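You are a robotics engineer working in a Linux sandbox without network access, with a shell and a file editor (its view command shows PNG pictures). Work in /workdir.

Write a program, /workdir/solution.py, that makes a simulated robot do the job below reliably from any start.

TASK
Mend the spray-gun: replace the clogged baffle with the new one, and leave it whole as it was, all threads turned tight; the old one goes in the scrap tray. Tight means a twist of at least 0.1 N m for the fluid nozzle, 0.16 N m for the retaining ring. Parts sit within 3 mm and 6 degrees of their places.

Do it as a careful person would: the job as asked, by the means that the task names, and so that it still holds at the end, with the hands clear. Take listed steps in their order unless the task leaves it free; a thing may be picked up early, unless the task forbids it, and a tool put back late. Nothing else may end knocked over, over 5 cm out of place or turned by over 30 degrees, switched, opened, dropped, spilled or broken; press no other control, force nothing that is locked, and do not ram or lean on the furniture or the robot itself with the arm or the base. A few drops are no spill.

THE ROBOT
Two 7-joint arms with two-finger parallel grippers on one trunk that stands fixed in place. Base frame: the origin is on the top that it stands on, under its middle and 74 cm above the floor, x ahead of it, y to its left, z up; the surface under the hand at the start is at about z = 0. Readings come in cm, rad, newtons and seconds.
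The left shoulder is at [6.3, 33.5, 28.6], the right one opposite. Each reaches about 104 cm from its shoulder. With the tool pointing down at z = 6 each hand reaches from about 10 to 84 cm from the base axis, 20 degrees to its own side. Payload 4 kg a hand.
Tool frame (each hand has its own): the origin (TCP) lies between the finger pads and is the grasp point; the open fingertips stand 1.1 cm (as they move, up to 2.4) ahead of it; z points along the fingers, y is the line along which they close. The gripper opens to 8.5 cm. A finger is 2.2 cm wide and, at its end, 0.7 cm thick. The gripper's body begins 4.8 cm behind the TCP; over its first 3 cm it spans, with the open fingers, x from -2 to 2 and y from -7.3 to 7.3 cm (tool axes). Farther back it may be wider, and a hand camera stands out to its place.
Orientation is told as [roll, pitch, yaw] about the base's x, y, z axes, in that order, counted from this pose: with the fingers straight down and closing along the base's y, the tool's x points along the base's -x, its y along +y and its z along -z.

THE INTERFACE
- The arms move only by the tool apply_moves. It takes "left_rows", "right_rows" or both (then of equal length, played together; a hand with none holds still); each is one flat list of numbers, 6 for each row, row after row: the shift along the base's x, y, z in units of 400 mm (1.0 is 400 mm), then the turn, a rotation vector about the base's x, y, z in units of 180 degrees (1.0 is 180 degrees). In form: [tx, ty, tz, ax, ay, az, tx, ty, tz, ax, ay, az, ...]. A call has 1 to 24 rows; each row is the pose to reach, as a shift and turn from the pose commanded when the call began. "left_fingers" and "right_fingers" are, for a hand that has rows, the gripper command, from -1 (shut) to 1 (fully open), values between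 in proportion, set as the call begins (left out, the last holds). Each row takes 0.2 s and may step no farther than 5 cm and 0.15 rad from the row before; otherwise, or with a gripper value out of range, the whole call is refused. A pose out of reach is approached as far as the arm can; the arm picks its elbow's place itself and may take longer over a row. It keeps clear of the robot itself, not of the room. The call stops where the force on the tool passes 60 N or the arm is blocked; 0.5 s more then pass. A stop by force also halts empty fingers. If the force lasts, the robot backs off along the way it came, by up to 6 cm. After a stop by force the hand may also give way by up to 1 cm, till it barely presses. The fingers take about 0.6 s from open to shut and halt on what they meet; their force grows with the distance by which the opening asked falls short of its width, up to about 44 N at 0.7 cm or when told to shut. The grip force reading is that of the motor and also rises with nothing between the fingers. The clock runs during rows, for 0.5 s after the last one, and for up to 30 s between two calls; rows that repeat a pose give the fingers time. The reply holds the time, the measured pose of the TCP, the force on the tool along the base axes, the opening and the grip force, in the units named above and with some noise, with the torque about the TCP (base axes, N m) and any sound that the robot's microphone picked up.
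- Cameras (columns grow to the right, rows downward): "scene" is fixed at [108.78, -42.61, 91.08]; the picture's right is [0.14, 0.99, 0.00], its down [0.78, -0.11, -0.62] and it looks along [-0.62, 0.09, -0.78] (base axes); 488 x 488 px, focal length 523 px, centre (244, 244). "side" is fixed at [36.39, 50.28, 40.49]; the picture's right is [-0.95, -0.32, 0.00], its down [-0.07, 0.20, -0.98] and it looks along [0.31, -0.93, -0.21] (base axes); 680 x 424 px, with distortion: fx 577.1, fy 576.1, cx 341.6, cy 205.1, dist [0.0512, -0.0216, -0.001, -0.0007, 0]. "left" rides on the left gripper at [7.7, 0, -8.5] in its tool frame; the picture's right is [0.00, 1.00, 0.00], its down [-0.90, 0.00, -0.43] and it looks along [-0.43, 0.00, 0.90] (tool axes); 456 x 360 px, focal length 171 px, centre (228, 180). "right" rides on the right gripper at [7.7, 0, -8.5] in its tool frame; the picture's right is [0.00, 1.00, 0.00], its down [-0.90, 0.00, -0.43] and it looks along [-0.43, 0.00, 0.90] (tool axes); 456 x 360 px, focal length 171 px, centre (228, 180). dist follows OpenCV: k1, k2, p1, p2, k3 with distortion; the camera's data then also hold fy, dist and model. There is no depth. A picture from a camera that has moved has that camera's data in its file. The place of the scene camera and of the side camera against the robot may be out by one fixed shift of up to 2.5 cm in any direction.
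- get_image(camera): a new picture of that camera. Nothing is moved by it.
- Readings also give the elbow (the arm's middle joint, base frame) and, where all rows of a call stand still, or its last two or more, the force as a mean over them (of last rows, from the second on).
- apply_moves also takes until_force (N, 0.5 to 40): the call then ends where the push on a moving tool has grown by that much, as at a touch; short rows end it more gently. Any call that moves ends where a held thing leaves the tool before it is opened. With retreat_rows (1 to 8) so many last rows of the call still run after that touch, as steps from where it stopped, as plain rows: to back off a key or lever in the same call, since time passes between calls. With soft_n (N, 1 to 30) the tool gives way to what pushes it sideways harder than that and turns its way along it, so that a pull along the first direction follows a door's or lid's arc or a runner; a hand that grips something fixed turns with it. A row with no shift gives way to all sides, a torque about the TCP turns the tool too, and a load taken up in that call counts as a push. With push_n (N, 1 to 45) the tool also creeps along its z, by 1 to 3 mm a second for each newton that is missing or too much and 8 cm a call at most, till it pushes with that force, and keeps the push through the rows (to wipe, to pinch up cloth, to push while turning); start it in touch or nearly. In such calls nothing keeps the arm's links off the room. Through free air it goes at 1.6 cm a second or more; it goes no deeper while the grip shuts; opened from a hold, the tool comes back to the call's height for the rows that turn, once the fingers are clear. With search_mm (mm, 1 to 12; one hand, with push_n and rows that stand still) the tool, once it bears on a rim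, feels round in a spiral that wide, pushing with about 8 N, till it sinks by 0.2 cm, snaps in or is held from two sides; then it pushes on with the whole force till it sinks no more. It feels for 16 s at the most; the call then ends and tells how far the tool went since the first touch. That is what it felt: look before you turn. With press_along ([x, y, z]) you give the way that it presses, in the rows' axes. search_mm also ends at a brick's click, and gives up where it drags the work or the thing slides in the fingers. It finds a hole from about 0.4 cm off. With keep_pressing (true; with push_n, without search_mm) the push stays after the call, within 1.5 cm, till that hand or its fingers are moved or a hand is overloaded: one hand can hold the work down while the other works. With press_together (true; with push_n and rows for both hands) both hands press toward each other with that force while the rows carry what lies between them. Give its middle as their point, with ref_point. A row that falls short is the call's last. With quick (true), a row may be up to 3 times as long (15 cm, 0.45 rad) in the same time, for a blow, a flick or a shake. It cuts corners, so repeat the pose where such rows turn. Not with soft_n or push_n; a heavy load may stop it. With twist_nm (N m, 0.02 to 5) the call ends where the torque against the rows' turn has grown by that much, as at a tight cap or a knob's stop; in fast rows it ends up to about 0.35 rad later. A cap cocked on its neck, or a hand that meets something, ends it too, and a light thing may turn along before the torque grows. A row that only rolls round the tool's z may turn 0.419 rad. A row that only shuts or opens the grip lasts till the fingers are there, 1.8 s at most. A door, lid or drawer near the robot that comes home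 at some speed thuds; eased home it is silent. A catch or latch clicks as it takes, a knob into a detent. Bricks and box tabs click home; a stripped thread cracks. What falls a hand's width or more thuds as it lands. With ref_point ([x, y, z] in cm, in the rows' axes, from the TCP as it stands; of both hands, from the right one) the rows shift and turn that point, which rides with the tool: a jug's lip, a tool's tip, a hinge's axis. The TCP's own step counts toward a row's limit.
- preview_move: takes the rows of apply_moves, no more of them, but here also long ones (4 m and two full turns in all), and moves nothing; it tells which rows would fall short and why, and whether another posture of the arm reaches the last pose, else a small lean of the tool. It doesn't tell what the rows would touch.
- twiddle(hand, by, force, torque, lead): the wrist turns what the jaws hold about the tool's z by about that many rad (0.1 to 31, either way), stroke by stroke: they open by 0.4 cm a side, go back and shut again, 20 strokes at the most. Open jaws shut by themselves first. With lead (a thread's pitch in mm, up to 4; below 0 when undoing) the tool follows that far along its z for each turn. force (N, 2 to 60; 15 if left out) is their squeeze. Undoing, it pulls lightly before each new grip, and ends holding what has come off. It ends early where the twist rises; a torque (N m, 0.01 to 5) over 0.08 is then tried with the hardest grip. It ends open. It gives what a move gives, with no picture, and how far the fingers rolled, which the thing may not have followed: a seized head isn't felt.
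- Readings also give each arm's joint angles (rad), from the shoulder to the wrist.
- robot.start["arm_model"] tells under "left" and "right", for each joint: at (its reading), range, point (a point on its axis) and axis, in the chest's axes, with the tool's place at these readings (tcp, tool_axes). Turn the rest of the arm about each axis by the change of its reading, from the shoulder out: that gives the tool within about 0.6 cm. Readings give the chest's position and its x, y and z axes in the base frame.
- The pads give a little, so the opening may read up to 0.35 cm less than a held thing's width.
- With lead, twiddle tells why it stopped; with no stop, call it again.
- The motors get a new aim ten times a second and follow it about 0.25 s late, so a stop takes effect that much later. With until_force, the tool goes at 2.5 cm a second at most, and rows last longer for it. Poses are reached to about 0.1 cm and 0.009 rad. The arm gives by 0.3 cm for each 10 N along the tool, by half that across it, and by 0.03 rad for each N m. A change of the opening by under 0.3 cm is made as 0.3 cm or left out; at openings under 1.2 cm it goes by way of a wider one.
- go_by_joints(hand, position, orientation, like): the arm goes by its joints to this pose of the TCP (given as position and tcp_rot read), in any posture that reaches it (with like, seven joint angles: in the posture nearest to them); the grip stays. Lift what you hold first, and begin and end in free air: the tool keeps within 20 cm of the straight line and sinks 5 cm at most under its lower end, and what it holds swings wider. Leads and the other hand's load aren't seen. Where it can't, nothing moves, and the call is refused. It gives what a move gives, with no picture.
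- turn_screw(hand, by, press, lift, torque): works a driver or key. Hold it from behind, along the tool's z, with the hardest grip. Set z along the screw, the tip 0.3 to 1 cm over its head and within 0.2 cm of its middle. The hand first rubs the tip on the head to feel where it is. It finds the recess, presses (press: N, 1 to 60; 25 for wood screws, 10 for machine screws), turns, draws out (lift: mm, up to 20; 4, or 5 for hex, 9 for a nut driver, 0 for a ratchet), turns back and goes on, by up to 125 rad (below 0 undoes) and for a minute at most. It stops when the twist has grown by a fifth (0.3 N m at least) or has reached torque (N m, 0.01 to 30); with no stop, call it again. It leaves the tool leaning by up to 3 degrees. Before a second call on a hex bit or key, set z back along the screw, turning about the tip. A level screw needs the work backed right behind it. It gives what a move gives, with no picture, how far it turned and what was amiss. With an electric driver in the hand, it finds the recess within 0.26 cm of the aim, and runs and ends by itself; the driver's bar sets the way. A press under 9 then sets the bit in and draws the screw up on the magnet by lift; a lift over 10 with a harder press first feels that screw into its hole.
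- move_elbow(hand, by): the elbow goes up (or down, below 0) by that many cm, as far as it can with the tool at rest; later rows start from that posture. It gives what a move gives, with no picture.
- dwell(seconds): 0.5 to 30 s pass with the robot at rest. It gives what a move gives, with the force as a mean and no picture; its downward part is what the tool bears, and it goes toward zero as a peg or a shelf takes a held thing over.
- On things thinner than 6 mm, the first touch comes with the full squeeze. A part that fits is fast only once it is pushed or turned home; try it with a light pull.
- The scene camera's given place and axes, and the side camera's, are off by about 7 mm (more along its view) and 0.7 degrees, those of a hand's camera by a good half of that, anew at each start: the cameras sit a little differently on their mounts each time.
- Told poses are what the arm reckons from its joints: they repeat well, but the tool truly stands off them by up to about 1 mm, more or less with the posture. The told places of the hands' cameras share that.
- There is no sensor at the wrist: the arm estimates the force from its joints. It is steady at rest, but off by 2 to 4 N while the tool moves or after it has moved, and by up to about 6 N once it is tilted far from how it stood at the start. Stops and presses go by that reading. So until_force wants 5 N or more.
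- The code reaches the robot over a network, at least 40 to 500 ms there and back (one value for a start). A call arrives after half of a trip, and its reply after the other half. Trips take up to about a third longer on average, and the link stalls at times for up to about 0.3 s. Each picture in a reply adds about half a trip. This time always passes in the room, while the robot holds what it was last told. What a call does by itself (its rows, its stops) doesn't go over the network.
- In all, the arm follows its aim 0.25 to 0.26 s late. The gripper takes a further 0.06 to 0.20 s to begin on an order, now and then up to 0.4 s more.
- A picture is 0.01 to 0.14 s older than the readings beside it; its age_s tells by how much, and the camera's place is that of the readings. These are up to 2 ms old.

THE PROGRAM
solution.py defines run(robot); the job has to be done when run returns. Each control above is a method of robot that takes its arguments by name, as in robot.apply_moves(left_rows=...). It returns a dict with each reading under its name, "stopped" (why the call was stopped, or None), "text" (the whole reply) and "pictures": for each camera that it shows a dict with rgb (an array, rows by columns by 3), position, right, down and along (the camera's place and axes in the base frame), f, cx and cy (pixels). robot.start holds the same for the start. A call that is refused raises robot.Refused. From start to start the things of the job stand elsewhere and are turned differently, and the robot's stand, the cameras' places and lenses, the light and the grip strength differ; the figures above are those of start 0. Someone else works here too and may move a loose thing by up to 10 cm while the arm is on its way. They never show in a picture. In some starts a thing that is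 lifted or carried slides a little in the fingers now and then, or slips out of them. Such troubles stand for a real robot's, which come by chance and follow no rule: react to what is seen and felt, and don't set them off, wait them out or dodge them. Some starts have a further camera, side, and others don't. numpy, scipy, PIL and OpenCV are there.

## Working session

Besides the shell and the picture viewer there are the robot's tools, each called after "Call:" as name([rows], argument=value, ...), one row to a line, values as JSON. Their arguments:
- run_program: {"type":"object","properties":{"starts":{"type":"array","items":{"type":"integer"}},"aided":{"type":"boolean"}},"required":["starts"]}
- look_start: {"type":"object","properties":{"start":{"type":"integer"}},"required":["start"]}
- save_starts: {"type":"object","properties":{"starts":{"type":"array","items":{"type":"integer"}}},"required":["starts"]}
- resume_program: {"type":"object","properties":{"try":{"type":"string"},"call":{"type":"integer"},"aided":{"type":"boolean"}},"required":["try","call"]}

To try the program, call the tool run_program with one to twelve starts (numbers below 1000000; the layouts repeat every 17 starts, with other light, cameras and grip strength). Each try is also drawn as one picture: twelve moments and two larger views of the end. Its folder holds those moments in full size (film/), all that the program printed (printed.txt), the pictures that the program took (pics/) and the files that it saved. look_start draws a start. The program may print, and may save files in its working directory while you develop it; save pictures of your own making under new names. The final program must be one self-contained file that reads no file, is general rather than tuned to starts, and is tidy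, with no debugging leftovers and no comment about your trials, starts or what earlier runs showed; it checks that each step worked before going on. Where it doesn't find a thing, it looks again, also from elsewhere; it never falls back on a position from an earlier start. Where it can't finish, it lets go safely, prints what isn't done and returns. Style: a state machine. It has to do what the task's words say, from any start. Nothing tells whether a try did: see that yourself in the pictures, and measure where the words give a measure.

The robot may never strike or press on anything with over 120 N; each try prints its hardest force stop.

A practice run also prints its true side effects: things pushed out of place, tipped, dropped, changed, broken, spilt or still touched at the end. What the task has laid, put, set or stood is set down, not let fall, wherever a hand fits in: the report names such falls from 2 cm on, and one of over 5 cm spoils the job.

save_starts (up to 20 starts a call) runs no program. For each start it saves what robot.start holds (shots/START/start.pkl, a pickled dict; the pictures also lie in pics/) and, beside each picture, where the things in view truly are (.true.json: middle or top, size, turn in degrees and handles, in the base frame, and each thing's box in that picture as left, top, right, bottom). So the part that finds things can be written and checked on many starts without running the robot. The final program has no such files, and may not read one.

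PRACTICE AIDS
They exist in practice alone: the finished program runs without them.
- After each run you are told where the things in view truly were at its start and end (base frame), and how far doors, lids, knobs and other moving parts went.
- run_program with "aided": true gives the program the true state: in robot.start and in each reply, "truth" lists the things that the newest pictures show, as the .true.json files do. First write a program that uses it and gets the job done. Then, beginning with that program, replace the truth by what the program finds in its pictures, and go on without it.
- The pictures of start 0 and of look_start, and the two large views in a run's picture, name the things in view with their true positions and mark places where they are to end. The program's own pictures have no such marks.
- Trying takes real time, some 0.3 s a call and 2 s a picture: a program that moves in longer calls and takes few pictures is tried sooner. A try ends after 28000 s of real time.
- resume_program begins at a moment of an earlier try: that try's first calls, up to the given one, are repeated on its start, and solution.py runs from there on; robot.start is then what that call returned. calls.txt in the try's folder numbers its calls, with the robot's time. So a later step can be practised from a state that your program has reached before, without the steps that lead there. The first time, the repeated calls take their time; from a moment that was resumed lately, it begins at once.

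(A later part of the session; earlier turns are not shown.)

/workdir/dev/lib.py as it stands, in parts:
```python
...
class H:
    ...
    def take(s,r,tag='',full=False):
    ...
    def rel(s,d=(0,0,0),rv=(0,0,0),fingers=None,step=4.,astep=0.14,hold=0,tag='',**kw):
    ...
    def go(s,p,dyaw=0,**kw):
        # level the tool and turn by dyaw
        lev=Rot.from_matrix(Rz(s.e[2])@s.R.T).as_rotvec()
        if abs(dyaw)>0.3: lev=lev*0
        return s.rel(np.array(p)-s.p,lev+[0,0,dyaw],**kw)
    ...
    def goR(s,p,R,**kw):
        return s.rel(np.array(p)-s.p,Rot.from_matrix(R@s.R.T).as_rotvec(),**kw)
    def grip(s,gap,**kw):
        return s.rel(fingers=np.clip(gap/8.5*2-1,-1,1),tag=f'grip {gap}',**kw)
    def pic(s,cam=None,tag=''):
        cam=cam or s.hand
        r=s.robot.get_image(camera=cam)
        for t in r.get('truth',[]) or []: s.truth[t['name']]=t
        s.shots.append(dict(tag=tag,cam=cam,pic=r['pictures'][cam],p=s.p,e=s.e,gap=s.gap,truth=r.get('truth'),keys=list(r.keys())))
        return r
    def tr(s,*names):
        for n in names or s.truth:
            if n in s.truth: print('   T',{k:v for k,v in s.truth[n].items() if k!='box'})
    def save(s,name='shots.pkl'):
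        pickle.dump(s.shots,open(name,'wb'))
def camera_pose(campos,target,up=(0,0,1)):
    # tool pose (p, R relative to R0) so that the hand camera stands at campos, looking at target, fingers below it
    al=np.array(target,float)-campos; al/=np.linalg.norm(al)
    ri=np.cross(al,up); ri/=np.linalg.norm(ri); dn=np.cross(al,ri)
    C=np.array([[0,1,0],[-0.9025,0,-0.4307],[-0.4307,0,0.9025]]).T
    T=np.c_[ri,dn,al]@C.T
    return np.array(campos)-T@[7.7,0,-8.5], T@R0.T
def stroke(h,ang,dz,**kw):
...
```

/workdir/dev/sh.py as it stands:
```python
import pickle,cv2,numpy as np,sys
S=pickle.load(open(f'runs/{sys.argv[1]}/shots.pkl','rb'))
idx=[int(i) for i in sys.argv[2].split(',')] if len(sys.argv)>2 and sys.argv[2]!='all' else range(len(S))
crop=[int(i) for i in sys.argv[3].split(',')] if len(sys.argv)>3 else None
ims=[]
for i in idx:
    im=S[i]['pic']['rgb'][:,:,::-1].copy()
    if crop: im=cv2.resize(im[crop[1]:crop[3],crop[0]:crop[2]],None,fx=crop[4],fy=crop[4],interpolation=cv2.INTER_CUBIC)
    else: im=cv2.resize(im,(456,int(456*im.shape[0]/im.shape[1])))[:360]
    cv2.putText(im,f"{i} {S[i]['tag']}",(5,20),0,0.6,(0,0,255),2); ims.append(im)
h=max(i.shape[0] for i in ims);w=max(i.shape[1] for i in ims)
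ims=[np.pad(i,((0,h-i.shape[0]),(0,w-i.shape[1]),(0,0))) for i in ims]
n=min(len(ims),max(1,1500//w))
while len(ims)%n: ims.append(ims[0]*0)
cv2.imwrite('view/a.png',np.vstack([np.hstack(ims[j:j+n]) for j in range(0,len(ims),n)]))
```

```bash
cd /workdir; cat > dev/pp.sh <<'E'
#!/bin/bash
sed -e "s/'size': \[[^]]*\], //; s/'name': //; s/ stop=None//; s/ \[\]$//; s/'//g; s/, /,/g" runs/$1/printed.txt | cut -c1-${2:-200}
E
chmod +x dev/pp.sh; dev/pp.sh 005_start0 | head -34; echo; dev/pp.sh 005_start5 | grep -v 'air cap' | head -88
```

```text
[start] t=0.0 p=[31.09,-33.83,45.3] e=[0.002,0.003,0.004] F=[0.0,0.0,0.0] M=[0.0,0.0,0.0] gap=8.53 gf=0.1 q7=-2.716
[above] t=4.3 p=[54.04,-37.04,32.1] e=[0.005,0.0,0.0] F=[-0.3,-0.5,-1.8] M=[0.16,0.07,-0.08] gap=8.53 gf=0.0 q7=-2.524
[] t=6.3 p=[54.08,-37.14,20.92] e=[-0.002,0.004,-0.002] F=[0.8,-0.8,-0.1] M=[0.08,0.11,0.06] gap=6.2 gf=0.0 q7=-2.429
[] t=8.0 p=[54.18,-37.06,16.12] e=[-0.003,-0.003,0.002] F=[0.1,0.3,-0.3] M=[0.05,0.02,0.08] gap=6.2 gf=0.0 q7=-2.382
[] t=9.8 p=[54.08,-37.15,16.08] e=[-0.003,-0.005,0.0] F=[0.4,0.5,-1.1] M=[-0.01,0.03,0.06] gap=6.2 gf=0.0 q7=-2.379
[grip 0] t=12.2 p=[54.12,-37.11,16.09] e=[0.0,-0.005,0.002] F=[0.2,2.5,-1.3] M=[0.05,0.05,-0.05] gap=4.4 gf=43.7 q7=-2.377
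[stroke] t=19.0 p=[54.14,-37.11,16.26] e=[-0.002,-0.002,-0.382] F=[-2.2,-2.6,-0.1] M=[0.22,-0.17,0.01] gap=4.4 gf=43.3 q7=3.068 [right hand out of reach,approached as far as the arm can: row 15 (row 1
   T {retaining ring,centre: [54.1,-37.1,14.8],yaw: 113.0,tilt: 0,foot_top_z: [13.5,16.1]}
   T {air cap,centre: [54.1,-37.1,16.8],yaw: 135.0,tilt: 0,foot_top_z: [15.2,18.5]}
[grip 5.6] t=21.1 p=[54.14,-37.1,16.26] e=[-0.002,-0.002,-0.38] F=[-0.6,0.6,-0.6] M=[-0.07,-0.13,-0.02] gap=5.6 gf=0.1 q7=3.068
[stroke] t=27.6 p=[54.1,-36.97,16.25] e=[-0.007,0.0,-0.209] F=[-0.3,-0.3,1.0] M=[0.14,-0.09,0.01] gap=5.6 gf=0.0 q7=-2.3
[grip 0] t=29.5 p=[54.07,-37.15,16.31] e=[-0.012,-0.002,-0.211] F=[-0.7,-2.3,2.4] M=[-0.06,0.11,-0.05] gap=4.33 gf=43.6 q7=-2.3
[stroke] t=36.0 p=[54.06,-37.07,16.5] e=[-0.005,-0.003,-0.382] F=[-3.5,-2.7,2.8] M=[-0.06,-0.2,-0.12] gap=4.33 gf=43.0 q7=3.067
   T {retaining ring,centre: [54.1,-37.1,14.9],yaw: 103.0,tilt: 0,foot_top_z: [13.7,16.2]}
   T {air cap,centre: [54.1,-37.1,16.8],yaw: 135.0,tilt: 0,foot_top_z: [15.2,18.5]}
[pull] t=37.6 p=[54.06,-37.06,16.5] e=[-0.005,-0.003,-0.38] F=[-0.7,-3.4,-1.4] M=[0.0,-0.27,-0.09] gap=4.33 gf=43.3 q7=3.067
[lift] t=38.8 p=[54.01,-36.98,22.25] e=[-0.012,0.003,-0.38] F=[2.9,0.0,-30.3] M=[-0.22,0.19,-0.05] gap=4.33 gf=44.0 q7=3.049
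   T {retaining ring,centre: [53.8,-36.9,19.1],yaw: 101.0,tilt: 12,foot_top_z: [17.2,21.0]}
[stroke] t=40.1 p=[54.1,-37.0,22.77] e=[-0.008,-0.003,-0.45] F=[-1.5,0.4,0.8] M=[0.04,-0.3,0.03] gap=0.0 gf=34.4 q7=3.014 stop=stopped in row 1 (right hand): the held thing left the tool; the commande
[] t=41.7 p=[55.49,-21.44,22.99] e=[-0.004,0.004,-0.452] F=[-0.3,-0.8,-0.3] M=[0.14,-0.26,-0.03] gap=0.0 gf=34.3 q7=2.74
[] t=43.5 p=[55.59,-21.69,4.79] e=[0.002,-0.003,-0.452] F=[-1.9,-0.5,0.8] M=[-0.04,-0.36,0.04] gap=0.0 gf=34.3 q7=2.876
[down] t=45.9 p=[55.52,-21.68,3.57] e=[0.0,-0.002,-0.451] F=[-1.5,0.2,1.0] M=[0.1,-0.28,0.05] gap=0.0 gf=34.3 q7=2.887 stop=stopped in row 7 (right hand): the force on the tool changed by as much as w
   T {retaining ring,centre: [56.9,-38.6,14.9],yaw: 101.0,tilt: 0,foot_top_z: [13.7,16.2]}
[grip 6] t=48.0 p=[55.53,-21.63,3.59] e=[0.002,-0.003,-0.451] F=[-1.3,-0.1,-0.1] M=[0.27,-0.32,-0.03] gap=6.03 gf=0.0 q7=2.887
[] t=49.9 p=[55.52,-21.55,23.0] e=[0.002,-0.005,-0.451] F=[-0.7,0.1,-1.3] M=[-0.15,-0.02,-0.01] gap=6.03 gf=0.0 q7=2.765
[] t=51.6 p=[54.1,-37.07,22.94] e=[0.003,0.005,-0.449] F=[-0.4,-0.3,0.7] M=[0.09,-0.01,-0.09] gap=6.03 gf=0.1 q7=3.067
[] t=52.8 p=[54.09,-37.17,18.28] e=[0.0,0.003,-0.448] F=[0.5,0.5,0.7] M=[-0.05,0.07,0.0] gap=4.24 gf=0.0 q7=3.072
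[] t=53.8 p=[54.11,-37.07,18.3] e=[-0.007,0.0,-0.449] F=[0.5,-1.0,0.2] M=[0.16,0.13,-0.02] gap=4.24 gf=0.1 q7=3.063
[grip 0] t=55.8 p=[54.0,-36.96,18.42] e=[-0.005,-0.005,-0.449] F=[-2.2,1.6,2.4] M=[0.01,0.01,-0.12] gap=0.0 gf=24.8 q7=3.063
[lift] t=56.8 p=[54.17,-37.04,22.37] e=[-0.005,-0.009,-0.448] F=[-0.1,0.1,-0.6] M=[0.09,-0.07,-0.16] gap=0.0 gf=24.6 q7=3.047
   T {air cap,centre: [57.0,-38.6,16.8],yaw: 145.0,tilt: 0,foot_top_z: [15.2,18.5]}
[] t=59.4 p=[48.34,-15.88,21.96] e=[-0.004,0.002,-0.45] F=[-1.5,-1.9,-1.0] M=[0.25,-0.26,-0.03] gap=0.0 gf=25.0 q7=2.58
[] t=61.3 p=[48.53,-15.93,5.29] e=[0.005,0.001,-0.45] F=[-1.0,0.0,1.4] M=[0.01,-0.08,0.14] gap=0.0 gf=24.7 q7=2.735
[down] t=63.8 p=[48.5,-15.92,3.57] e=[0.007,0.002,-0.452] F=[-2.6,-0.4,4.3] M=[0.07,-0.21,0.19] gap=0.0 gf=33.9 q7=2.756

[start] t=0.0 p=[39.93,-50.14,42.79] e=[0.0,0.002,0.002] F=[0.0,0.0,0.0] M=[0.0,0.0,0.0] gap=8.52 gf=0.0 q7=-2.529
[above] t=2.5 p=[57.47,-40.68,32.07] e=[0.0,0.0,0.002] F=[0.7,0.2,-0.3] M=[0.0,0.04,0.03] gap=8.52 gf=0.0 q7=-2.749
[] t=4.5 p=[57.78,-40.54,20.99] e=[0.0,0.0,0.0] F=[1.5,0.6,-0.7] M=[-0.05,0.07,-0.01] gap=6.24 gf=0.0 q7=-2.697
[] t=5.6 p=[57.53,-40.66,16.12] e=[0.0,0.002,0.002] F=[1.0,0.0,-0.1] M=[-0.03,0.06,0.04] gap=6.24 gf=0.0 q7=-2.66
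[] t=6.4 p=[57.6,-40.54,16.06] e=[0.0,0.002,0.002] F=[0.9,-0.3,-0.4] M=[0.09,0.2,0.11] gap=6.24 gf=0.0 q7=-2.663
[grip 0] t=8.1 p=[57.62,-40.69,16.13] e=[-0.003,0.0,0.0] F=[0.5,-2.8,1.7] M=[0.15,0.03,0.01] gap=4.4 gf=41.7 q7=-2.663
[stroke] t=14.1 p=[57.62,-40.64,16.22] e=[-0.004,-0.007,-0.175] F=[0.2,-2.6,-1.9] M=[-0.16,0.14,0.04] gap=4.4 gf=41.8 q7=2.335
   T {retaining ring,centre: [57.6,-40.6,14.8],yaw: 125.0,tilt: 0,foot_top_z: [13.6,16.1]}
[grip 5.6] t=15.1 p=[57.64,-40.53,16.24] e=[-0.002,-0.007,-0.175] F=[0.5,0.0,-1.0] M=[0.09,-0.03,-0.06] gap=5.6 gf=0.0 q7=2.335
[stroke] t=20.8 p=[57.62,-40.52,16.24] e=[0.002,-0.007,-0.005] F=[0.9,-1.1,-0.9] M=[0.43,0.14,0.12] gap=5.6 gf=0.0 q7=-2.334
[grip 0] t=22.4 p=[57.62,-40.67,16.24] e=[-0.002,-0.007,-0.005] F=[0.7,-3.1,-0.3] M=[0.09,0.16,0.03] gap=4.32 gf=41.4 q7=-2.335
[stroke] t=28.0 p=[57.63,-40.64,16.32] e=[-0.004,-0.003,-0.173] F=[-0.5,-2.0,-1.0] M=[-0.1,-0.13,0.11] gap=4.32 gf=41.9 q7=2.403
   T {retaining ring,centre: [57.6,-40.6,14.9],yaw: 115.0,tilt: 0,foot_top_z: [13.7,16.2]}
[pull] t=28.9 p=[57.62,-40.64,16.32] e=[-0.004,-0.003,-0.171] F=[0.7,-2.2,-6.0] M=[-0.06,-0.2,0.13] gap=4.32 gf=41.7 q7=2.405
[] t=29.6 p=[57.62,-40.64,16.32] e=[-0.002,-0.003,-0.171] F=[-0.7,-2.5,-0.7] M=[-0.03,-0.17,0.13] gap=4.32 gf=42.1 q7=2.405
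[grip 5.6] t=30.6 p=[57.65,-40.5,16.34] e=[-0.002,-0.004,-0.178] F=[0.2,0.5,-0.3] M=[0.14,0.01,-0.07] gap=5.64 gf=0.1 q7=2.396
[stroke] t=36.2 p=[57.65,-40.5,16.34] e=[0.003,-0.007,-0.004] F=[0.3,1.0,-1.5] M=[-0.08,0.04,0.09] gap=5.64 gf=0.1 q7=-2.382
[grip 0] t=37.9 p=[57.65,-40.66,16.32] e=[0.0,-0.003,-0.005] F=[0.4,-2.1,-1.3] M=[0.06,-0.05,0.03] gap=4.4 gf=41.5 q7=-2.386
[stroke] t=43.5 p=[57.64,-40.62,16.42] e=[-0.002,-0.005,-0.176] F=[2.8,-2.3,-1.5] M=[0.03,-0.24,-0.08] gap=4.4 gf=42.0 q7=2.36
   T {retaining ring,centre: [57.7,-40.6,15.1],yaw: 105.0,tilt: 0,foot_top_z: [13.8,16.3]}
[pull] t=44.4 p=[57.64,-40.62,16.42] e=[-0.002,-0.005,-0.175] F=[3.9,-2.8,-6.6] M=[0.05,-0.2,-0.08] gap=4.4 gf=41.9 q7=2.361
[] t=45.2 p=[57.64,-40.62,16.42] e=[-0.002,-0.005,-0.175] F=[3.4,-2.8,-3.0] M=[0.11,-0.12,-0.09] gap=4.4 gf=41.5 q7=2.361
[grip 5.6] t=46.5 p=[57.64,-40.62,16.43] e=[-0.002,-0.005,-0.175] F=[1.2,-0.5,-0.1] M=[0.25,-0.08,-0.09] gap=5.6 gf=0.0 q7=2.363
[stroke] t=52.3 p=[57.6,-40.55,16.49] e=[-0.002,-0.004,-0.002] F=[0.9,-0.2,-1.0] M=[0.06,0.05,-0.02] gap=5.6 gf=0.0 q7=-2.342
[grip 0] t=54.0 p=[57.61,-40.65,16.52] e=[-0.004,-0.004,-0.004] F=[0.4,-2.8,-0.7] M=[0.1,-0.23,0.05] gap=4.36 gf=41.8 q7=-2.342
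[stroke] t=59.8 p=[57.61,-40.6,16.66] e=[0.0,-0.003,-0.174] F=[1.1,-0.5,-2.6] M=[0.14,-0.09,-0.09] gap=4.36 gf=41.7 q7=2.417
   T {retaining ring,centre: [57.7,-40.6,15.2],yaw: 95.0,tilt: 0,foot_top_z: [13.9,16.5]}
[pull] t=60.6 p=[57.6,-40.58,16.92] e=[0.0,-0.003,-0.176] F=[0.8,-0.8,-2.1] M=[0.12,-0.03,-0.11] gap=4.36 gf=41.4 q7=2.417
[lift] t=61.6 p=[57.6,-40.58,22.92] e=[0.0,-0.002,-0.176] F=[2.0,0.3,-1.2] M=[-0.06,0.07,0.02] gap=4.36 gf=41.7 q7=2.478
   T {retaining ring,centre: [57.6,-40.5,21.5],yaw: 95.0,tilt: 0,foot_top_z: [20.2,22.8]}
[stroke] t=63.9 p=[57.64,-40.53,22.9] e=[0.002,-0.004,-2.356] F=[0.2,0.1,-1.6] M=[-0.14,-0.09,0.02] gap=4.36 gf=41.3 q7=1.133
[] t=65.3 p=[59.01,-25.13,22.97] e=[0.0,0.0,-2.36] F=[0.6,-0.4,-1.3] M=[0.12,-0.02,-0.03] gap=4.36 gf=41.5 q7=0.831
[] t=66.8 p=[58.94,-25.02,4.84] e=[-0.002,0.005,-2.358] F=[0.6,1.0,0.1] M=[0.04,0.11,-0.01] gap=4.36 gf=41.6 q7=0.918
[down] t=68.7 p=[58.94,-25.02,3.92] e=[-0.004,0.004,-2.358] F=[1.1,0.4,1.1] M=[-0.02,-0.08,0.04] gap=4.36 gf=41.7 q7=0.92 stop=stopped in row 6 (right hand): the force on the tool changed by as much a
   T {retaining ring,centre: [59.0,-24.9,2.5],yaw: -30.0,tilt: 0,foot_top_z: [1.2,3.8]}
[grip 6] t=69.7 p=[58.95,-25.03,3.9] e=[-0.004,0.004,-2.358] F=[1.2,0.5,0.8] M=[-0.03,-0.14,0.06] gap=6.04 gf=0.0 q7=0.92
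[] t=72.0 p=[59.02,-25.0,22.94] e=[-0.002,-0.004,-2.36] F=[1.4,-0.3,-0.5] M=[0.08,0.0,-0.17] gap=6.04 gf=0.1 q7=0.822
[] t=73.4 p=[57.58,-40.63,23.0] e=[0.004,0.004,-2.36] F=[0.2,-0.4,-1.0] M=[0.24,-0.11,0.05] gap=6.04 gf=0.0 q7=1.129
[] t=75.1 p=[57.68,-40.54,18.42] e=[0.003,0.0,-2.36] F=[-0.5,-0.2,-0.9] M=[0.17,-0.23,0.1] gap=4.24 gf=0.1 q7=1.14
[] t=75.9 p=[57.57,-40.63,18.26] e=[0.002,-0.001,-2.36] F=[0.9,0.3,-0.3] M=[0.03,0.02,-0.09] gap=4.24 gf=0.0 q7=1.143
[grip 0] t=77.6 p=[57.6,-40.6,18.28] e=[-0.003,-0.007,-2.36] F=[0.4,-0.1,0.3] M=[0.03,0.1,-0.05] gap=2.68 gf=41.3 q7=1.141
[lift] t=79.2 p=[57.59,-40.58,22.27] e=[-0.003,-0.007,-2.36] F=[0.8,-0.4,-1.5] M=[0.04,0.06,-0.14] gap=2.68 gf=41.8 q7=1.121
[] t=81.1 p=[51.84,-19.37,21.95] e=[-0.005,0.007,-2.355] F=[-0.2,-1.2,-0.8] M=[0.24,-0.27,0.0] gap=2.68 gf=42.3 q7=0.698
[] t=82.7 p=[51.97,-19.4,5.29] e=[0.003,-0.003,-2.358] F=[1.5,0.1,-0.5] M=[0.14,-0.14,-0.04] gap=2.68 gf=42.0 q7=0.766
[down] t=84.5 p=[51.97,-19.46,4.32] e=[0.003,-0.005,-2.358] F=[0.4,0.4,0.0] M=[0.0,0.0,0.22] gap=2.68 gf=41.9 q7=0.742 stop=stopped in row 7 (right hand): the force on the tool changed by as much as w
[grip 4.2] t=85.8 p=[51.98,-19.46,4.32] e=[0.003,-0.005,-2.358] F=[0.7,0.7,-0.6] M=[0.02,0.01,0.21] gap=4.16 gf=0.0 q7=0.742
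[] t=87.4 p=[51.94,-19.39,22.04] e=[0.005,0.002,-2.356] F=[-0.2,-0.1,-0.7] M=[0.1,-0.14,-0.03] gap=4.16 gf=0.0 q7=0.641
[] t=89.2 p=[57.59,-40.59,21.95] e=[0.0,0.002,-2.356] F=[1.2,0.0,-0.4] M=[0.03,-0.07,0.03] gap=4.16 gf=0.1 q7=1.101
[stroke] t=92.8 p=[57.63,-40.53,21.99] e=[-0.002,0.004,0.78] F=[1.0,-0.3,-0.4] M=[0.25,0.05,0.0] gap=4.16 gf=0.1 q7=-1.602
[] t=93.9 p=[57.51,-40.59,17.76] e=[0.0,-0.007,0.791] F=[0.0,-0.2,-0.2] M=[0.06,-0.11,0.09] gap=4.16 gf=0.0 q7=-1.548
[] t=94.7 p=[57.66,-40.64,17.82] e=[0.0,0.005,0.782] F=[-0.2,-0.1,-0.6] M=[-0.03,-0.15,0.0] gap=4.16 gf=0.0 q7=-1.567
[grip 0] t=95.9 p=[57.63,-40.62,17.79] e=[0.002,0.005,0.782] F=[-1.1,0.5,-0.2] M=[-0.07,-0.12,0.08] gap=1.64 gf=41.7 q7=-1.567
[stroke] t=100.7 p=[57.65,-40.64,17.85] e=[-0.002,0.0,-0.26] F=[-1.5,0.7,-2.3] M=[0.18,0.25,-0.03] gap=1.64 gf=41.7 q7=2.339
   T {fluid nozzle,centre: [57.7,-40.6,15.5],yaw: 75.0,tilt: 0,foot_top_z: [13.4,17.6]}
   T {clogged baffle,centre: [57.7,-40.6,14.7],yaw: 135.0,tilt: 0,foot_top_z: [14.2,15.2]}
[grip 3.0] t=102.0 p=[57.65,-40.64,17.86] e=[-0.002,0.0,-0.262] F=[0.3,-0.2,-0.4] M=[0.1,0.12,0.01] gap=3.04 gf=0.0 q7=2.337
[stroke] t=106.8 p=[57.71,-40.59,17.95] e=[-0.005,0.0,0.777] F=[1.0,0.2,0.2] M=[0.07,0.03,-0.07] gap=3.04 gf=0.0 q7=-1.569
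[grip 0] t=108.0 p=[57.66,-40.61,17.85] e=[0.002,0.007,0.779] F=[1.2,0.4,0.2] M=[0.04,0.07,-0.06] gap=1.64 gf=41.5 q7=-1.573
[stroke] t=112.8 p=[57.66,-40.63,17.92] e=[-0.004,0.0,-0.262] F=[0.2,2.1,-0.5] M=[0.05,0.02,0.11] gap=1.64 gf=41.7 q7=2.332
   T {fluid nozzle,centre: [57.7,-40.6,15.6],yaw: 15.0,tilt: 0,foot_top_z: [13.5,17.7]}
   T {clogged baffle,centre: [57.7,-40.6,14.7],yaw: 135.0,tilt: 0,foot_top_z: [14.2,15.2]}
[pull] t=113.7 p=[57.66,-40.63,17.92] e=[-0.003,0.0,-0.266] F=[2.3,1.6,-6.5] M=[0.03,-0.05,0.13] gap=1.64 gf=41.5 q7=2.33
[] t=114.5 p=[57.66,-40.63,17.92] e=[-0.003,0.0,-0.266] F=[1.0,1.0,-2.8] M=[0.06,0.0,0.1] gap=1.64 gf=41.7 q7=2.33
[grip 3.0] t=115.7 p=[57.66,-40.63,17.93] e=[-0.003,0.0,-0.266] F=[0.9,0.6,0.9] M=[0.01,-0.01,0.07] gap=3.04 gf=0.1 q7=2.33
[stroke] t=120.6 p=[57.65,-40.62,17.94] e=[-0.001,0.005,0.782] F=[1.1,-0.1,0.7] M=[0.13,0.14,0.1] gap=3.04 gf=0.1 q7=-1.571
[grip 0] t=121.8 p=[57.64,-40.62,17.93] e=[0.0,0.005,0.784] F=[0.7,-0.1,0.6] M=[0.21,0.05,0.07] gap=1.64 gf=41.9 q7=-1.569
[stroke] t=126.6 p=[57.7,-40.64,18.0] e=[0.0,0.003,-0.261] F=[-1.8,1.0,-1.7] M=[-0.15,-0.17,0.01] gap=1.64 gf=42.3 q7=2.337
   T {fluid nozzle,centre: [57.7,-40.6,15.6],yaw: -45.0,tilt: 0,foot_top_z: [13.5,17.7]}
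   T {clogged baffle,centre: [57.7,-40.6,14.7],yaw: 135.0,tilt: 0,foot_top_z: [14.2,15.2]}
[pull] t=127.5 p=[57.7,-40.64,18.0] e=[0.0,0.003,-0.263] F=[0.4,0.5,-7.5] M=[-0.12,-0.19,0.01] gap=1.64 gf=41.6 q7=2.337
[] t=128.2 p=[57.7,-40.64,18.0] e=[0.0,0.003,-0.263] F=[-0.7,0.2,-4.0] M=[-0.11,-0.18,0.01] gap=1.64 gf=41.9 q7=2.337
[grip 3.0] t=129.6 p=[57.71,-40.64,18.02] e=[0.0,0.002,-0.263] F=[-0.3,-0.3,0.0] M=[-0.07,-0.15,0.02] gap=3.04 gf=0.0 q7=2.337
[stroke] t=134.5 p=[57.63,-40.62,18.12] e=[-0.005,0.002,0.782] F=[1.5,0.1,-1.1] M=[0.05,-0.03,-0.03] gap=3.04 gf=0.1 q7=-1.566
[grip 0] t=135.6 p=[57.68,-40.63,18.03] e=[-0.004,0.003,0.784] F=[1.3,0.1,-0.7] M=[0.04,0.06,0.09] gap=1.64 gf=41.8 q7=-1.566
[stroke] t=140.5 p=[57.67,-40.63,18.11] e=[-0.002,0.0,-0.263] F=[-1.5,1.8,-0.8] M=[0.08,-0.22,0.02] gap=1.64 gf=41.5 q7=2.332
   T {fluid nozzle,centre: [57.7,-40.6,15.7],yaw: -105.0,tilt: 0,foot_top_z: [13.6,17.8]}
   T {clogged baffle,centre: [57.7,-40.6,14.7],yaw: 135.0,tilt: 0,foot_top_z: [14.2,15.2]}
[pull] t=141.3 p=[57.67,-40.63,18.11] e=[-0.002,0.0,-0.267] F=[0.6,0.9,-7.7] M=[0.11,-0.27,0.04] gap=1.64 gf=41.6 q7=2.33
[] t=142.1 p=[57.67,-40.63,18.11] e=[-0.002,0.0,-0.267] F=[-0.9,0.5,-2.0] M=[0.1,-0.19,0.03] gap=1.64 gf=41.9 q7=2.328
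[grip 3.0] t=143.1 p=[57.67,-40.63,18.13] e=[-0.002,0.0,-0.267] F=[-0.2,-0.1,-0.2] M=[0.1,-0.21,0.02] gap=3.04 gf=0.1 q7=2.328
[stroke] t=147.9 p=[57.64,-40.63,18.15] e=[-0.004,0.003,0.784] F=[0.7,0.4,-0.2] M=[0.06,-0.11,-0.05] gap=3.04 gf=0.0 q7=-1.587
[grip 0] t=149.1 p=[57.64,-40.64,18.12] e=[-0.004,0.004,0.785] F=[1.4,0.4,-0.3] M=[-0.02,0.02,-0.2] gap=1.68 gf=41.7 q7=-1.585
[stroke] t=153.8 p=[57.69,-40.67,18.25] e=[0.0,0.005,-0.263] F=[-0.5,1.3,0.1] M=[0.22,0.28,0.11] gap=1.64 gf=41.9 q7=2.299
   T {fluid nozzle,centre: [57.7,-40.6,15.9],yaw: -165.0,tilt: 0,foot_top_z: [13.8,18.0]}
   T {clogged baffle,centre: [57.7,-40.6,14.7],yaw: 135.0,tilt: 0,foot_top_z: [14.2,15.2]}
[pull] t=154.7 p=[57.69,-40.7,18.51] e=[-0.002,0.007,-0.267] F=[0.8,-0.5,-0.3] M=[0.09,-0.06,0.0] gap=1.64 gf=41.9 q7=2.297
[lift] t=155.4 p=[57.63,-40.68,22.52] e=[-0.003,0.005,-0.267] F=[1.5,-0.5,-0.7] M=[0.15,-0.01,0.09] gap=1.64 gf=42.0 q7=2.335
   T {fluid nozzle,centre: [57.6,-40.6,20.1],yaw: -166.0,tilt: 0,foot_top_z: [18.0,22.2]}
```

```bash
cd /workdir; tail -3 runs/005_start5/calls.txt; cat >> dev/lib.py <<'E'
def fine(h,p,tol=0.04,n=4):
    for i in range(n):
        h.go(p,tag='fine')
        if np.linalg.norm((h.p-p)[:2])<tol: break
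u=np.array([-.7071,.7071,0]); v=np.array([.7071,.7071,0]); Z=np.array([0,0,1.])
def run(robot):
    t0=time.time()
    h=H(robot)
    try: work(h,robot)
    finally: h.save(); print('real',time.time()-t0)
E
cat > dev/e5.py <<'E'
def work(h,robot):
    g=np.array([57.65,-40.63,0])
    l=H(robot,'left'); l.shots=h.shots
    w=np.array([np.cos(100*D),np.sin(100*D),0])
    p,R=camera_pose(g+w*17+[0,0,22],g+[0,0,9])
    try:
        l.take(robot.go_by_joints(hand='left',position=list(p+w*10+Z*6),orientation=list(Rot.from_matrix(R).as_euler('xyz'))),'joints')
        l.goR(p,R);l.pic(tag='stem');l.rel(w*22+Z*10); left=True
    except robot.Refused as e: print(e); left=False
    c=g+u*17.05-v*3.47
    h.go(c+Z*22);h.go(c+Z*8.5);fine(h,c+Z*7.6);h.pic(tag='over hole')
    h.rel([0,0,-3],until_force=6,step=0.25,tag='down');h.pic();h.tr('fluid nozzle')
    h.grip(3);h.pic(tag='parked');h.tr('fluid nozzle')
    h.go(c+Z*10);h.pic(tag='parked');h.go(c+Z*20,fingers=0.2)
    h.go(g+Z*20);fine(h,g+Z*16.75);h.pic(tag='old')
    h.grip(0);h.pic(tag='old held');h.rel([0,0,2],until_force=8,tag='lift');h.pic();h.tr('clogged baffle')
    t=np.array([67.2,-52.4,0])
    h.go(t+Z*19);h.go(t+Z*6)
    h.rel([0,0,-3],until_force=6,step=0.25,tag='down');h.pic();h.grip(4.2);h.go(t+Z*12);h.pic(tag='tray');h.tr('clogged baffle')
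    if left: l.goR(p,R);l.pic(tag='spigot');l.rel(w*22+Z*10)
    n=np.array([76.7,-46.5,0])
    h.go(n+Z*10,fingers=0.2);h.pic(tag='new');fine(h,n+Z*3.75);h.pic(tag='new')
    h.grip(0);h.pic(tag='new held');h.tr('new baffle');h.go(n+Z*19)
    h.go(g+Z*19-v*3);h.pic(tag='spigot');fine(h,g+Z*17.8);h.pic();h.tr('new baffle')
    h.rel([0,0,-2],until_force=6,step=0.25,tag='down');h.pic();h.tr('new baffle')
    h.grip(4.4);h.pic(tag='new on');h.tr('new baffle')
    h.go(g+Z*20);h.go(c+Z*20,fingers=-0.3);h.go(c+Z*8);h.pic()
    t=h.truth['fluid nozzle'];c=np.array(t['centre']);c[2]=0
    fine(h,c+Z*(t['centre'][2]+2.4));h.grip(0);h.pic();h.tr('fluid nozzle')
    h.rel([0,0,2],until_force=8,tag='lift');h.go(c+Z*21);h.go(g+Z*21);fine(h,g+Z*20.2);h.pic();h.tr('fluid nozzle')
    h.rel([0,0,-3],until_force=6,step=0.25,tag='down');h.pic();h.tr('fluid nozzle','new baffle')
    stroke(h,120*D,0);h.pic();h.tr('fluid nozzle')
    for k in range(3):
        h.rel([0,0,-.1])
        stroke(h,-300*D,-0.083,twist_nm=0.3);h.pic();h.tr('fluid nozzle','new baffle')
        h.grip(3); stroke(h,300*D if k<2 else 180*D,0)
        if k<2: h.grip(0)
    h.take(robot.twiddle(hand='right',by=14,lead=1.0,force=20,torque=0.15),'twiddle');h.pic();h.tr('fluid nozzle','new baffle')
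E
cat dev/lib.py dev/e5.py > solution.py
```

```text
88 155.4 s apply_moves
89 155.5 s get_image
90 157.5 s apply_moves
```

Call:
resume_program(try="005_start5", call=90, aided=true)

```text
start 5: the program ran to its end; ended at 312 s after 88 calls; force stops 0; side effects: none; picture: runs/006_start5/film.png
truly, at the start (base frame, cm): new baffle middle [76.7, -46.5, 1.7], turned -14.0 degrees; air cap middle [57.6, -40.6, 16.8], turned 135.0 degrees; retaining ring middle [57.6, -40.6, 14.7], turned 135.0 degrees; gun scrap top [67.2, -52.4, 1.6], turned 58.0 degrees; leaflet middle [41.0, -66.8, 13.3], turned 144.0 degrees; clamped spray gun middle [54.7, -37.7, 7.7], turned 135.0 degrees
truly, at the end (base frame, cm): new baffle middle [57.6, -40.6, 14.7], turned -34.0 degrees; air cap middle [52.0, -19.4, 2.9], turned 135.0 degrees; fluid nozzle middle [57.7, -40.6, 15.4], turned 64.0 degrees; retaining ring middle [59.0, -24.9, 2.5], turned -30.0 degrees; clogged baffle middle [67.4, -52.4, 2.1], turned 135.0 degrees; gun scrap top [67.2, -52.4, 1.6], turned 58.0 degrees; clamped spray gun middle [54.8, -37.7, 7.7], turned 135.0 degrees; spray gun work board middle [59.1, -37.1, 1.3], turned 135.0 degrees; scrap tray middle [67.2, -52.4, 2.5], turned 58.0 degrees; leaflet middle [41.0, -66.8, 13.3], turned 144.0 degrees
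.6] M=[-0.21, -0.05, 0.1] gap=1.68 gf=41.4 q7=2.349 stop=None []
[] t=244.8 p=[57.64, -40.64, 18.02] e=[0.0, 0.002, -0.266] F=[0.6, 0.3, 2.8] M=[-0.24, -0.03, 0.1] gap=1.68 gf=41.7 q7=2.349 stop=None []
[stroke] t=249.7 p=[57.65, -40.66, 17.98] e=[0.0, 0.009, 0.773] F=[-1.6, -3.1, 1.7] M=[0.18, 0.23, -0.08] gap=1.64 gf=42.1 q7=-1.532 stop=None []
   T {'name': 'fluid nozzle', 'centre': [57.7, -40.6, 15.6], 'size': [1.7, 1.9, 4.2], 'yaw': -166.0, 'tilt': 0, 'foot_top_z': [13.5, 17.7]}
   T {'name': 'new baffle', 'centre': [57.6, -40.6, 14.7], 'size': [3.2, 3.2, 1.0], 'yaw': -15.0, 'tilt': 0, 'foot_top_z': [14.2, 15.2]}
[grip 3] t=250.8 p=[57.65, -40.56, 17.87] e=[0.0, 0.009, 0.782] F=[0.4, 0.0, 0.6] M=[0.1, -0.04, -0.05] gap=3.04 gf=0.1 q7=-1.527 stop=None []
[stroke] t=255.6 p=[57.64, -40.68, 17.83] e=[0.0, 0.003, -0.267] F=[1.4, -0.3, -1.1] M=[-0.01, 0.15, -0.12] gap=3.04 gf=0.0 q7=2.306 stop=None []
[grip 0] t=256.6 p=[57.64, -40.64, 17.82] e=[0.0, 0.005, -0.267] F=[1.8, 0.4, -0.9] M=[0.01, 0.13, -0.09] gap=1.64 gf=41.4 q7=2.306 stop=None []
[] t=257.4 p=[57.64, -40.64, 17.82] e=[0.0, 0.003, -0.267] F=[1.1, 0.1, 1.2] M=[0.01, 0.12, -0.08] gap=1.64 gf=42.2 q7=2.304 stop=None []
[stroke] t=265.5 p=[57.67, -40.67, 17.76] e=[0.0, 0.007, 0.782] F=[-0.7, -2.0, 2.6] M=[-0.01, 0.07, -0.09] gap=1.64 gf=41.7 q7=-1.567 stop=None []
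   T {'name': 'fluid nozzle', 'centre': [57.7, -40.6, 15.5], 'size': [1.7, 1.9, 4.2], 'yaw': -105.0, 'tilt': 0, 'foot_top_z': [13.4, 17.6]}
   T {'name': 'new baffle', 'centre': [57.6, -40.6, 14.7], 'size': [3.2, 3.2, 1.0], 'yaw': -15.0, 'tilt': 0, 'foot_top_z': [14.2, 15.2]}
[grip 3] t=266.6 p=[57.65, -40.53, 17.65] e=[0.0, 0.007, 0.782] F=[0.4, -0.2, 0.3] M=[0.2, 0.07, 0.02] gap=3.04 gf=0.0 q7=-1.569 stop=None []
[stroke] t=269.5 p=[57.67, -40.66, 17.66] e=[0.003, 0.011, -2.356] F=[1.0, 0.8, 0.1] M=[0.09, 0.1, 0.05] gap=3.04 gf=0.0 q7=0.316 stop=None []
[twiddle] t=312.2 p=[57.62, -40.59, 17.61] e=[-0.002, -0.007, 1.646] F=[0.5, 0.6, -1.0] M=[0.0, 0.0, -0.1] gap=2.52 gf=0.0 q7=-1.215 stop=the twist at the wrist rose to the torque asked for ['fingers rolled: 9.529', 'strokes: 5', 'stopped: the twist at the wrist rose to the torque asked for']
   T {'name': 'fluid nozzle', 'centre': [57.7, -40.6, 15.4], 'size': [1.7, 1.9, 4.2], 'yaw': 64.0, 'tilt': 0, 'foot_top_z': [13.3, 17.5]}
   T {'name': 'new baffle', 'centre': [57.6, -40.6, 14.7], 'size': [3.2, 3.2, 1.0], 'yaw': -34.0, 'tilt': 0, 'foot_top_z': [14.2, 15.2]}
real 250.28045916557312
```

```bash
cd /workdir; dev/pp.sh 006_start5 | grep -v '^\[\] ' | sed 's/ stop=stopped in row.*/ STOP/'; grep twiddle runs/006_start5/printed.txt
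```

```text
[start] t=157.5 p=[57.66,-40.68,22.55] e=[0.002,-0.002,-2.361] F=[0.6,0.3,0.0] M=[-0.01,0.0,-0.11] gap=1.64 gf=41.5 q7=0.967
[start] t=157.5 p=[45.24,-8.29,34.04] e=[0.002,0.0,-0.005] F=[0.4,-0.5,0.7] M=[0.09,0.1,0.02] gap=8.52 gf=0.0 q7=2.389
[joints] t=163.8 p=[54.18,-20.68,18.69] e=[0.016,1.365,1.759] F=[1.8,-0.7,1.2] M=[-0.1,0.29,0.1] gap=8.52 gf=0.0 q7=2.813
[fine] t=171.1 p=[43.14,-31.04,7.56] e=[0.002,-0.002,-2.357] F=[0.9,0.3,0.4] M=[0.1,0.16,0.07] gap=1.64 gf=41.8 q7=0.747
[down] t=173.6 p=[43.14,-31.06,5.7] e=[0.002,-0.002,-2.357] F=[1.4,0.9,1.0] M=[-0.21,0.11,-0.04] gap=1.64 gf=42.0 q7=0.749 STOP
   T {fluid nozzle,centre: [43.2,-31.0,3.3],yaw: 75.0,tilt: 0,foot_top_z: [1.2,5.4]}
[grip 3] t=174.7 p=[43.14,-31.06,5.69] e=[0.002,-0.002,-2.357] F=[1.5,0.9,0.5] M=[-0.19,0.09,-0.03] gap=3.04 gf=0.0 q7=0.749
   T {fluid nozzle,centre: [43.2,-31.0,3.3],yaw: 75.0,tilt: 0,foot_top_z: [1.2,5.4]}
[fine] t=179.7 p=[57.72,-40.62,16.82] e=[0.004,0.0,-2.356] F=[1.2,0.4,-0.8] M=[-0.17,0.19,-0.13] gap=5.12 gf=0.1 q7=0.953
[fine] t=180.4 p=[57.63,-40.61,16.72] e=[0.004,0.0,-2.356] F=[1.1,0.1,-0.7] M=[0.01,0.03,0.11] gap=5.12 gf=0.1 q7=0.953
[grip 0] t=182.2 p=[57.62,-40.6,16.68] e=[0.004,0.0,-2.356] F=[1.1,0.0,-0.9] M=[0.02,0.01,0.13] gap=3.2 gf=41.3 q7=0.953
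[lift] t=183.7 p=[57.6,-40.59,18.75] e=[0.004,0.0,-2.356] F=[2.2,-0.9,-1.7] M=[0.16,0.23,0.14] gap=3.2 gf=42.0 q7=0.951
   T {clogged baffle,centre: [57.6,-40.6,16.8],yaw: 135.0,tilt: 0,foot_top_z: [16.3,17.3]}
[down] t=189.4 p=[67.28,-52.43,4.08] e=[-0.002,-0.002,-2.356] F=[1.8,1.6,0.1] M=[-0.15,0.36,-0.09] gap=3.2 gf=41.4 q7=1.127 STOP
[grip 4.2] t=190.5 p=[67.21,-52.42,4.09] e=[0.0,-0.002,-2.356] F=[2.0,1.0,-0.4] M=[0.2,0.31,-0.05] gap=4.16 gf=0.1 q7=1.127
   T {clogged baffle,centre: [67.3,-52.4,2.1],yaw: 135.0,tilt: 0,foot_top_z: [1.6,2.6]}
[fine] t=199.1 p=[76.67,-46.52,3.81] e=[-0.003,-0.002,-2.356] F=[1.1,1.5,0.5] M=[-0.08,0.01,0.14] gap=5.08 gf=0.0 q7=0.99
[grip 0] t=200.9 p=[76.68,-46.53,3.78] e=[-0.003,-0.002,-2.356] F=[0.9,1.4,0.5] M=[-0.09,0.03,0.15] gap=3.2 gf=42.0 q7=0.99
   T {new baffle,centre: [76.7,-46.5,1.7],yaw: -14.0,tilt: 0,foot_top_z: [1.2,2.2]}
[fine] t=207.0 p=[57.68,-40.58,17.87] e=[0.004,0.0,-2.358] F=[1.5,0.6,-0.1] M=[-0.13,0.07,0.19] gap=3.2 gf=42.0 q7=0.986
[fine] t=208.5 p=[57.58,-40.59,17.74] e=[-0.004,-0.004,-2.356] F=[1.2,1.0,-0.6] M=[-0.09,-0.16,-0.01] gap=3.2 gf=42.0 q7=0.988
[fine] t=209.3 p=[57.7,-40.61,17.86] e=[0.004,0.002,-2.356] F=[0.6,1.7,-0.6] M=[-0.17,-0.2,0.11] gap=3.2 gf=41.9 q7=0.988
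[fine] t=210.1 p=[57.58,-40.71,17.8] e=[-0.003,-0.003,-2.356] F=[0.4,0.7,-0.7] M=[0.0,-0.08,0.03] gap=3.2 gf=42.1 q7=0.99
   T {new baffle,centre: [57.6,-40.7,15.7],yaw: -14.0,tilt: 0,foot_top_z: [15.2,16.2]}
[down] t=212.1 p=[57.62,-40.69,16.79] e=[-0.003,-0.003,-2.356] F=[0.3,0.2,0.4] M=[-0.15,-0.02,-0.2] gap=3.2 gf=41.5 q7=0.99 STOP
   T {new baffle,centre: [57.6,-40.7,14.7],yaw: -14.0,tilt: 0,foot_top_z: [14.2,15.2]}
[grip 4.4] t=213.3 p=[57.63,-40.69,16.78] e=[-0.003,-0.003,-2.356] F=[0.3,0.2,0.2] M=[-0.14,-0.04,-0.2] gap=4.36 gf=0.1 q7=0.99
   T {new baffle,centre: [57.6,-40.7,14.7],yaw: -14.0,tilt: 0,foot_top_z: [14.2,15.2]}
[fine] t=218.0 p=[43.23,-31.02,5.73] e=[-0.001,0.003,-2.357] F=[1.4,0.9,-0.9] M=[-0.13,0.06,0.07] gap=2.96 gf=0.1 q7=0.782
[grip 0] t=219.2 p=[43.24,-31.02,5.73] e=[-0.001,0.003,-2.357] F=[1.3,1.1,-0.5] M=[-0.13,0.09,0.08] gap=1.64 gf=41.0 q7=0.782
   T {fluid nozzle,centre: [43.3,-31.0,3.3],yaw: 75.0,tilt: 1,foot_top_z: [1.2,5.4]}
[lift] t=220.6 p=[43.24,-31.03,7.74] e=[0.0,0.005,-2.357] F=[0.3,1.0,-1.9] M=[0.0,-0.18,0.12] gap=1.64 gf=42.1 q7=0.777
[fine] t=224.5 p=[57.6,-40.64,20.32] e=[0.0,0.0,-2.356] F=[0.9,0.1,-1.1] M=[0.14,0.1,0.13] gap=1.64 gf=41.8 q7=0.986
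[fine] t=225.2 p=[57.7,-40.64,20.09] e=[-0.001,-0.002,-2.356] F=[0.5,0.7,-0.6] M=[0.01,-0.02,0.06] gap=1.64 gf=41.8 q7=0.986
[fine] t=226.0 p=[57.63,-40.64,20.28] e=[0.002,0.012,-2.356] F=[0.9,0.2,-1.4] M=[0.16,-0.07,0.05] gap=1.64 gf=42.0 q7=0.993
   T {fluid nozzle,centre: [57.6,-40.6,17.9],yaw: 75.0,tilt: 1,foot_top_z: [15.8,20.0]}
[down] t=228.7 p=[57.64,-40.61,18.18] e=[0.002,0.01,-2.356] F=[1.7,-0.7,0.0] M=[-0.05,0.02,0.01] gap=1.64 gf=42.2 q7=0.995 STOP
   T {fluid nozzle,centre: [57.7,-40.6,15.8],yaw: 75.0,tilt: 0,foot_top_z: [13.7,17.9]}
   T {new baffle,centre: [57.6,-40.6,14.7],yaw: -15.0,tilt: 0,foot_top_z: [14.2,15.2]}
[stroke] t=230.8 p=[57.69,-40.66,18.27] e=[0.003,0.002,-0.264] F=[2.1,0.1,0.9] M=[-0.02,-0.09,-0.05] gap=1.68 gf=41.9 q7=2.302
   T {fluid nozzle,centre: [57.7,-40.6,15.8],yaw: 73.0,tilt: 0,foot_top_z: [13.7,17.9]}
[stroke] t=237.0 p=[57.65,-40.63,18.22] e=[0.0,0.002,0.782] F=[-1.9,1.1,2.7] M=[-0.05,-0.04,-0.13] gap=1.64 gf=42.2 q7=-1.532
   T {fluid nozzle,centre: [57.7,-40.6,15.7],yaw: 135.0,tilt: 0,foot_top_z: [13.6,17.8]}
   T {new baffle,centre: [57.6,-40.6,14.7],yaw: -15.0,tilt: 0,foot_top_z: [14.2,15.2]}
[grip 3] t=238.0 p=[57.7,-40.65,18.02] e=[0.0,0.002,0.78] F=[0.7,0.1,0.2] M=[-0.12,-0.09,0.09] gap=3.04 gf=0.1 q7=-1.532
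[stroke] t=242.9 p=[57.62,-40.64,18.07] e=[0.0,0.002,-0.264] F=[1.1,0.2,0.2] M=[-0.07,0.1,0.09] gap=3.04 gf=0.1 q7=2.351
[grip 0] t=244.0 p=[57.64,-40.64,18.02] e=[0.0,0.002,-0.266] F=[1.2,0.1,0.6] M=[-0.21,-0.05,0.1] gap=1.68 gf=41.4 q7=2.349
[stroke] t=249.7 p=[57.65,-40.66,17.98] e=[0.0,0.009,0.773] F=[-1.6,-3.1,1.7] M=[0.18,0.23,-0.08] gap=1.64 gf=42.1 q7=-1.532
   T {fluid nozzle,centre: [57.7,-40.6,15.6],yaw: -166.0,tilt: 0,foot_top_z: [13.5,17.7]}
   T {new baffle,centre: [57.6,-40.6,14.7],yaw: -15.0,tilt: 0,foot_top_z: [14.2,15.2]}
[grip 3] t=250.8 p=[57.65,-40.56,17.87] e=[0.0,0.009,0.782] F=[0.4,0.0,0.6] M=[0.1,-0.04,-0.05] gap=3.04 gf=0.1 q7=-1.527
[stroke] t=255.6 p=[57.64,-40.68,17.83] e=[0.0,0.003,-0.267] F=[1.4,-0.3,-1.1] M=[-0.01,0.15,-0.12] gap=3.04 gf=0.0 q7=2.306
[grip 0] t=256.6 p=[57.64,-40.64,17.82] e=[0.0,0.005,-0.267] F=[1.8,0.4,-0.9] M=[0.01,0.13,-0.09] gap=1.64 gf=41.4 q7=2.306
[stroke] t=265.5 p=[57.67,-40.67,17.76] e=[0.0,0.007,0.782] F=[-0.7,-2.0,2.6] M=[-0.01,0.07,-0.09] gap=1.64 gf=41.7 q7=-1.567
   T {fluid nozzle,centre: [57.7,-40.6,15.5],yaw: -105.0,tilt: 0,foot_top_z: [13.4,17.6]}
   T {new baffle,centre: [57.6,-40.6,14.7],yaw: -15.0,tilt: 0,foot_top_z: [14.2,15.2]}
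[grip 3] t=266.6 p=[57.65,-40.53,17.65] e=[0.0,0.007,0.782] F=[0.4,-0.2,0.3] M=[0.2,0.07,0.02] gap=3.04 gf=0.0 q7=-1.569
[stroke] t=269.5 p=[57.67,-40.66,17.66] e=[0.003,0.011,-2.356] F=[1.0,0.8,0.1] M=[0.09,0.1,0.05] gap=3.04 gf=0.0 q7=0.316
[twiddle] t=312.2 p=[57.62,-40.59,17.61] e=[-0.002,-0.007,1.646] F=[0.5,0.6,-1.0] M=[0.0,0.0,-0.1] gap=2.52 gf=0.0 q7=-1.215 stop=the twist at the wrist rose to the torque asked for [fingers rolled: 9
   T {fluid nozzle,centre: [57.7,-40.6,15.4],yaw: 64.0,tilt: 0,foot_top_z: [13.3,17.5]}
   T {new baffle,centre: [57.6,-40.6,14.7],yaw: -34.0,tilt: 0,foot_top_z: [14.2,15.2]}
real 250.28045916557312
[twiddle] t=312.2 p=[57.62, -40.59, 17.61] e=[-0.002, -0.007, 1.646] F=[0.5, 0.6, -1.0] M=[0.0, 0.0, -0.1] gap=2.52 gf=0.0 q7=-1.215 stop=the twist at the wrist rose to the torque asked for ['fingers rolled: 9.529', 'strokes: 5', 'stopped: the twist at the wrist rose to the torque asked for']
```

```bash
cd /workdir; python3 -c "
import pickle
S=pickle.load(open('runs/006_start5/shots.pkl','rb'))
print([(i,s['tag'],s['cam'][0]) for i,s in enumerate(S)])"; python3 dev/sh.py 006_start5 0,10 168,30,288,190,5; cp view/a.png view/b.png;  python3 dev/sh.py 006_start5 1,2,4,5,6,7,8,12,13,14,15,17 168,160,288,290,3; tail -2 runs/006_start5/calls.txt
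```

```text
[(0, 'stem', 'l'), (1, 'over hole', 'r'), (2, '', 'r'), (3, 'parked', 'r'), (4, 'parked', 'r'), (5, 'old', 'r'), (6, 'old held', 'r'), (7, '', 'r'), (8, '', 'r'), (9, 'tray', 'r'), (10, 'spigot', 'l'), (11, 'new', 'r'), (12, 'new', 'r'), (13, 'new held', 'r'), (14, 'spigot', 'r'), (15, '', 'r'), (16, '', 'r'), (17, 'new on', 'r'), (18, '', 'r'), (19, '', 'r'), (20, '', 'r'), (21, '', 'r'), (22, '', 'r'), (23, '', 'r'), (24, '', 'r'), (25, '', 'r'), (26, '', 'r')]
177 312.2 s twiddle
178 312.3 s get_image
```

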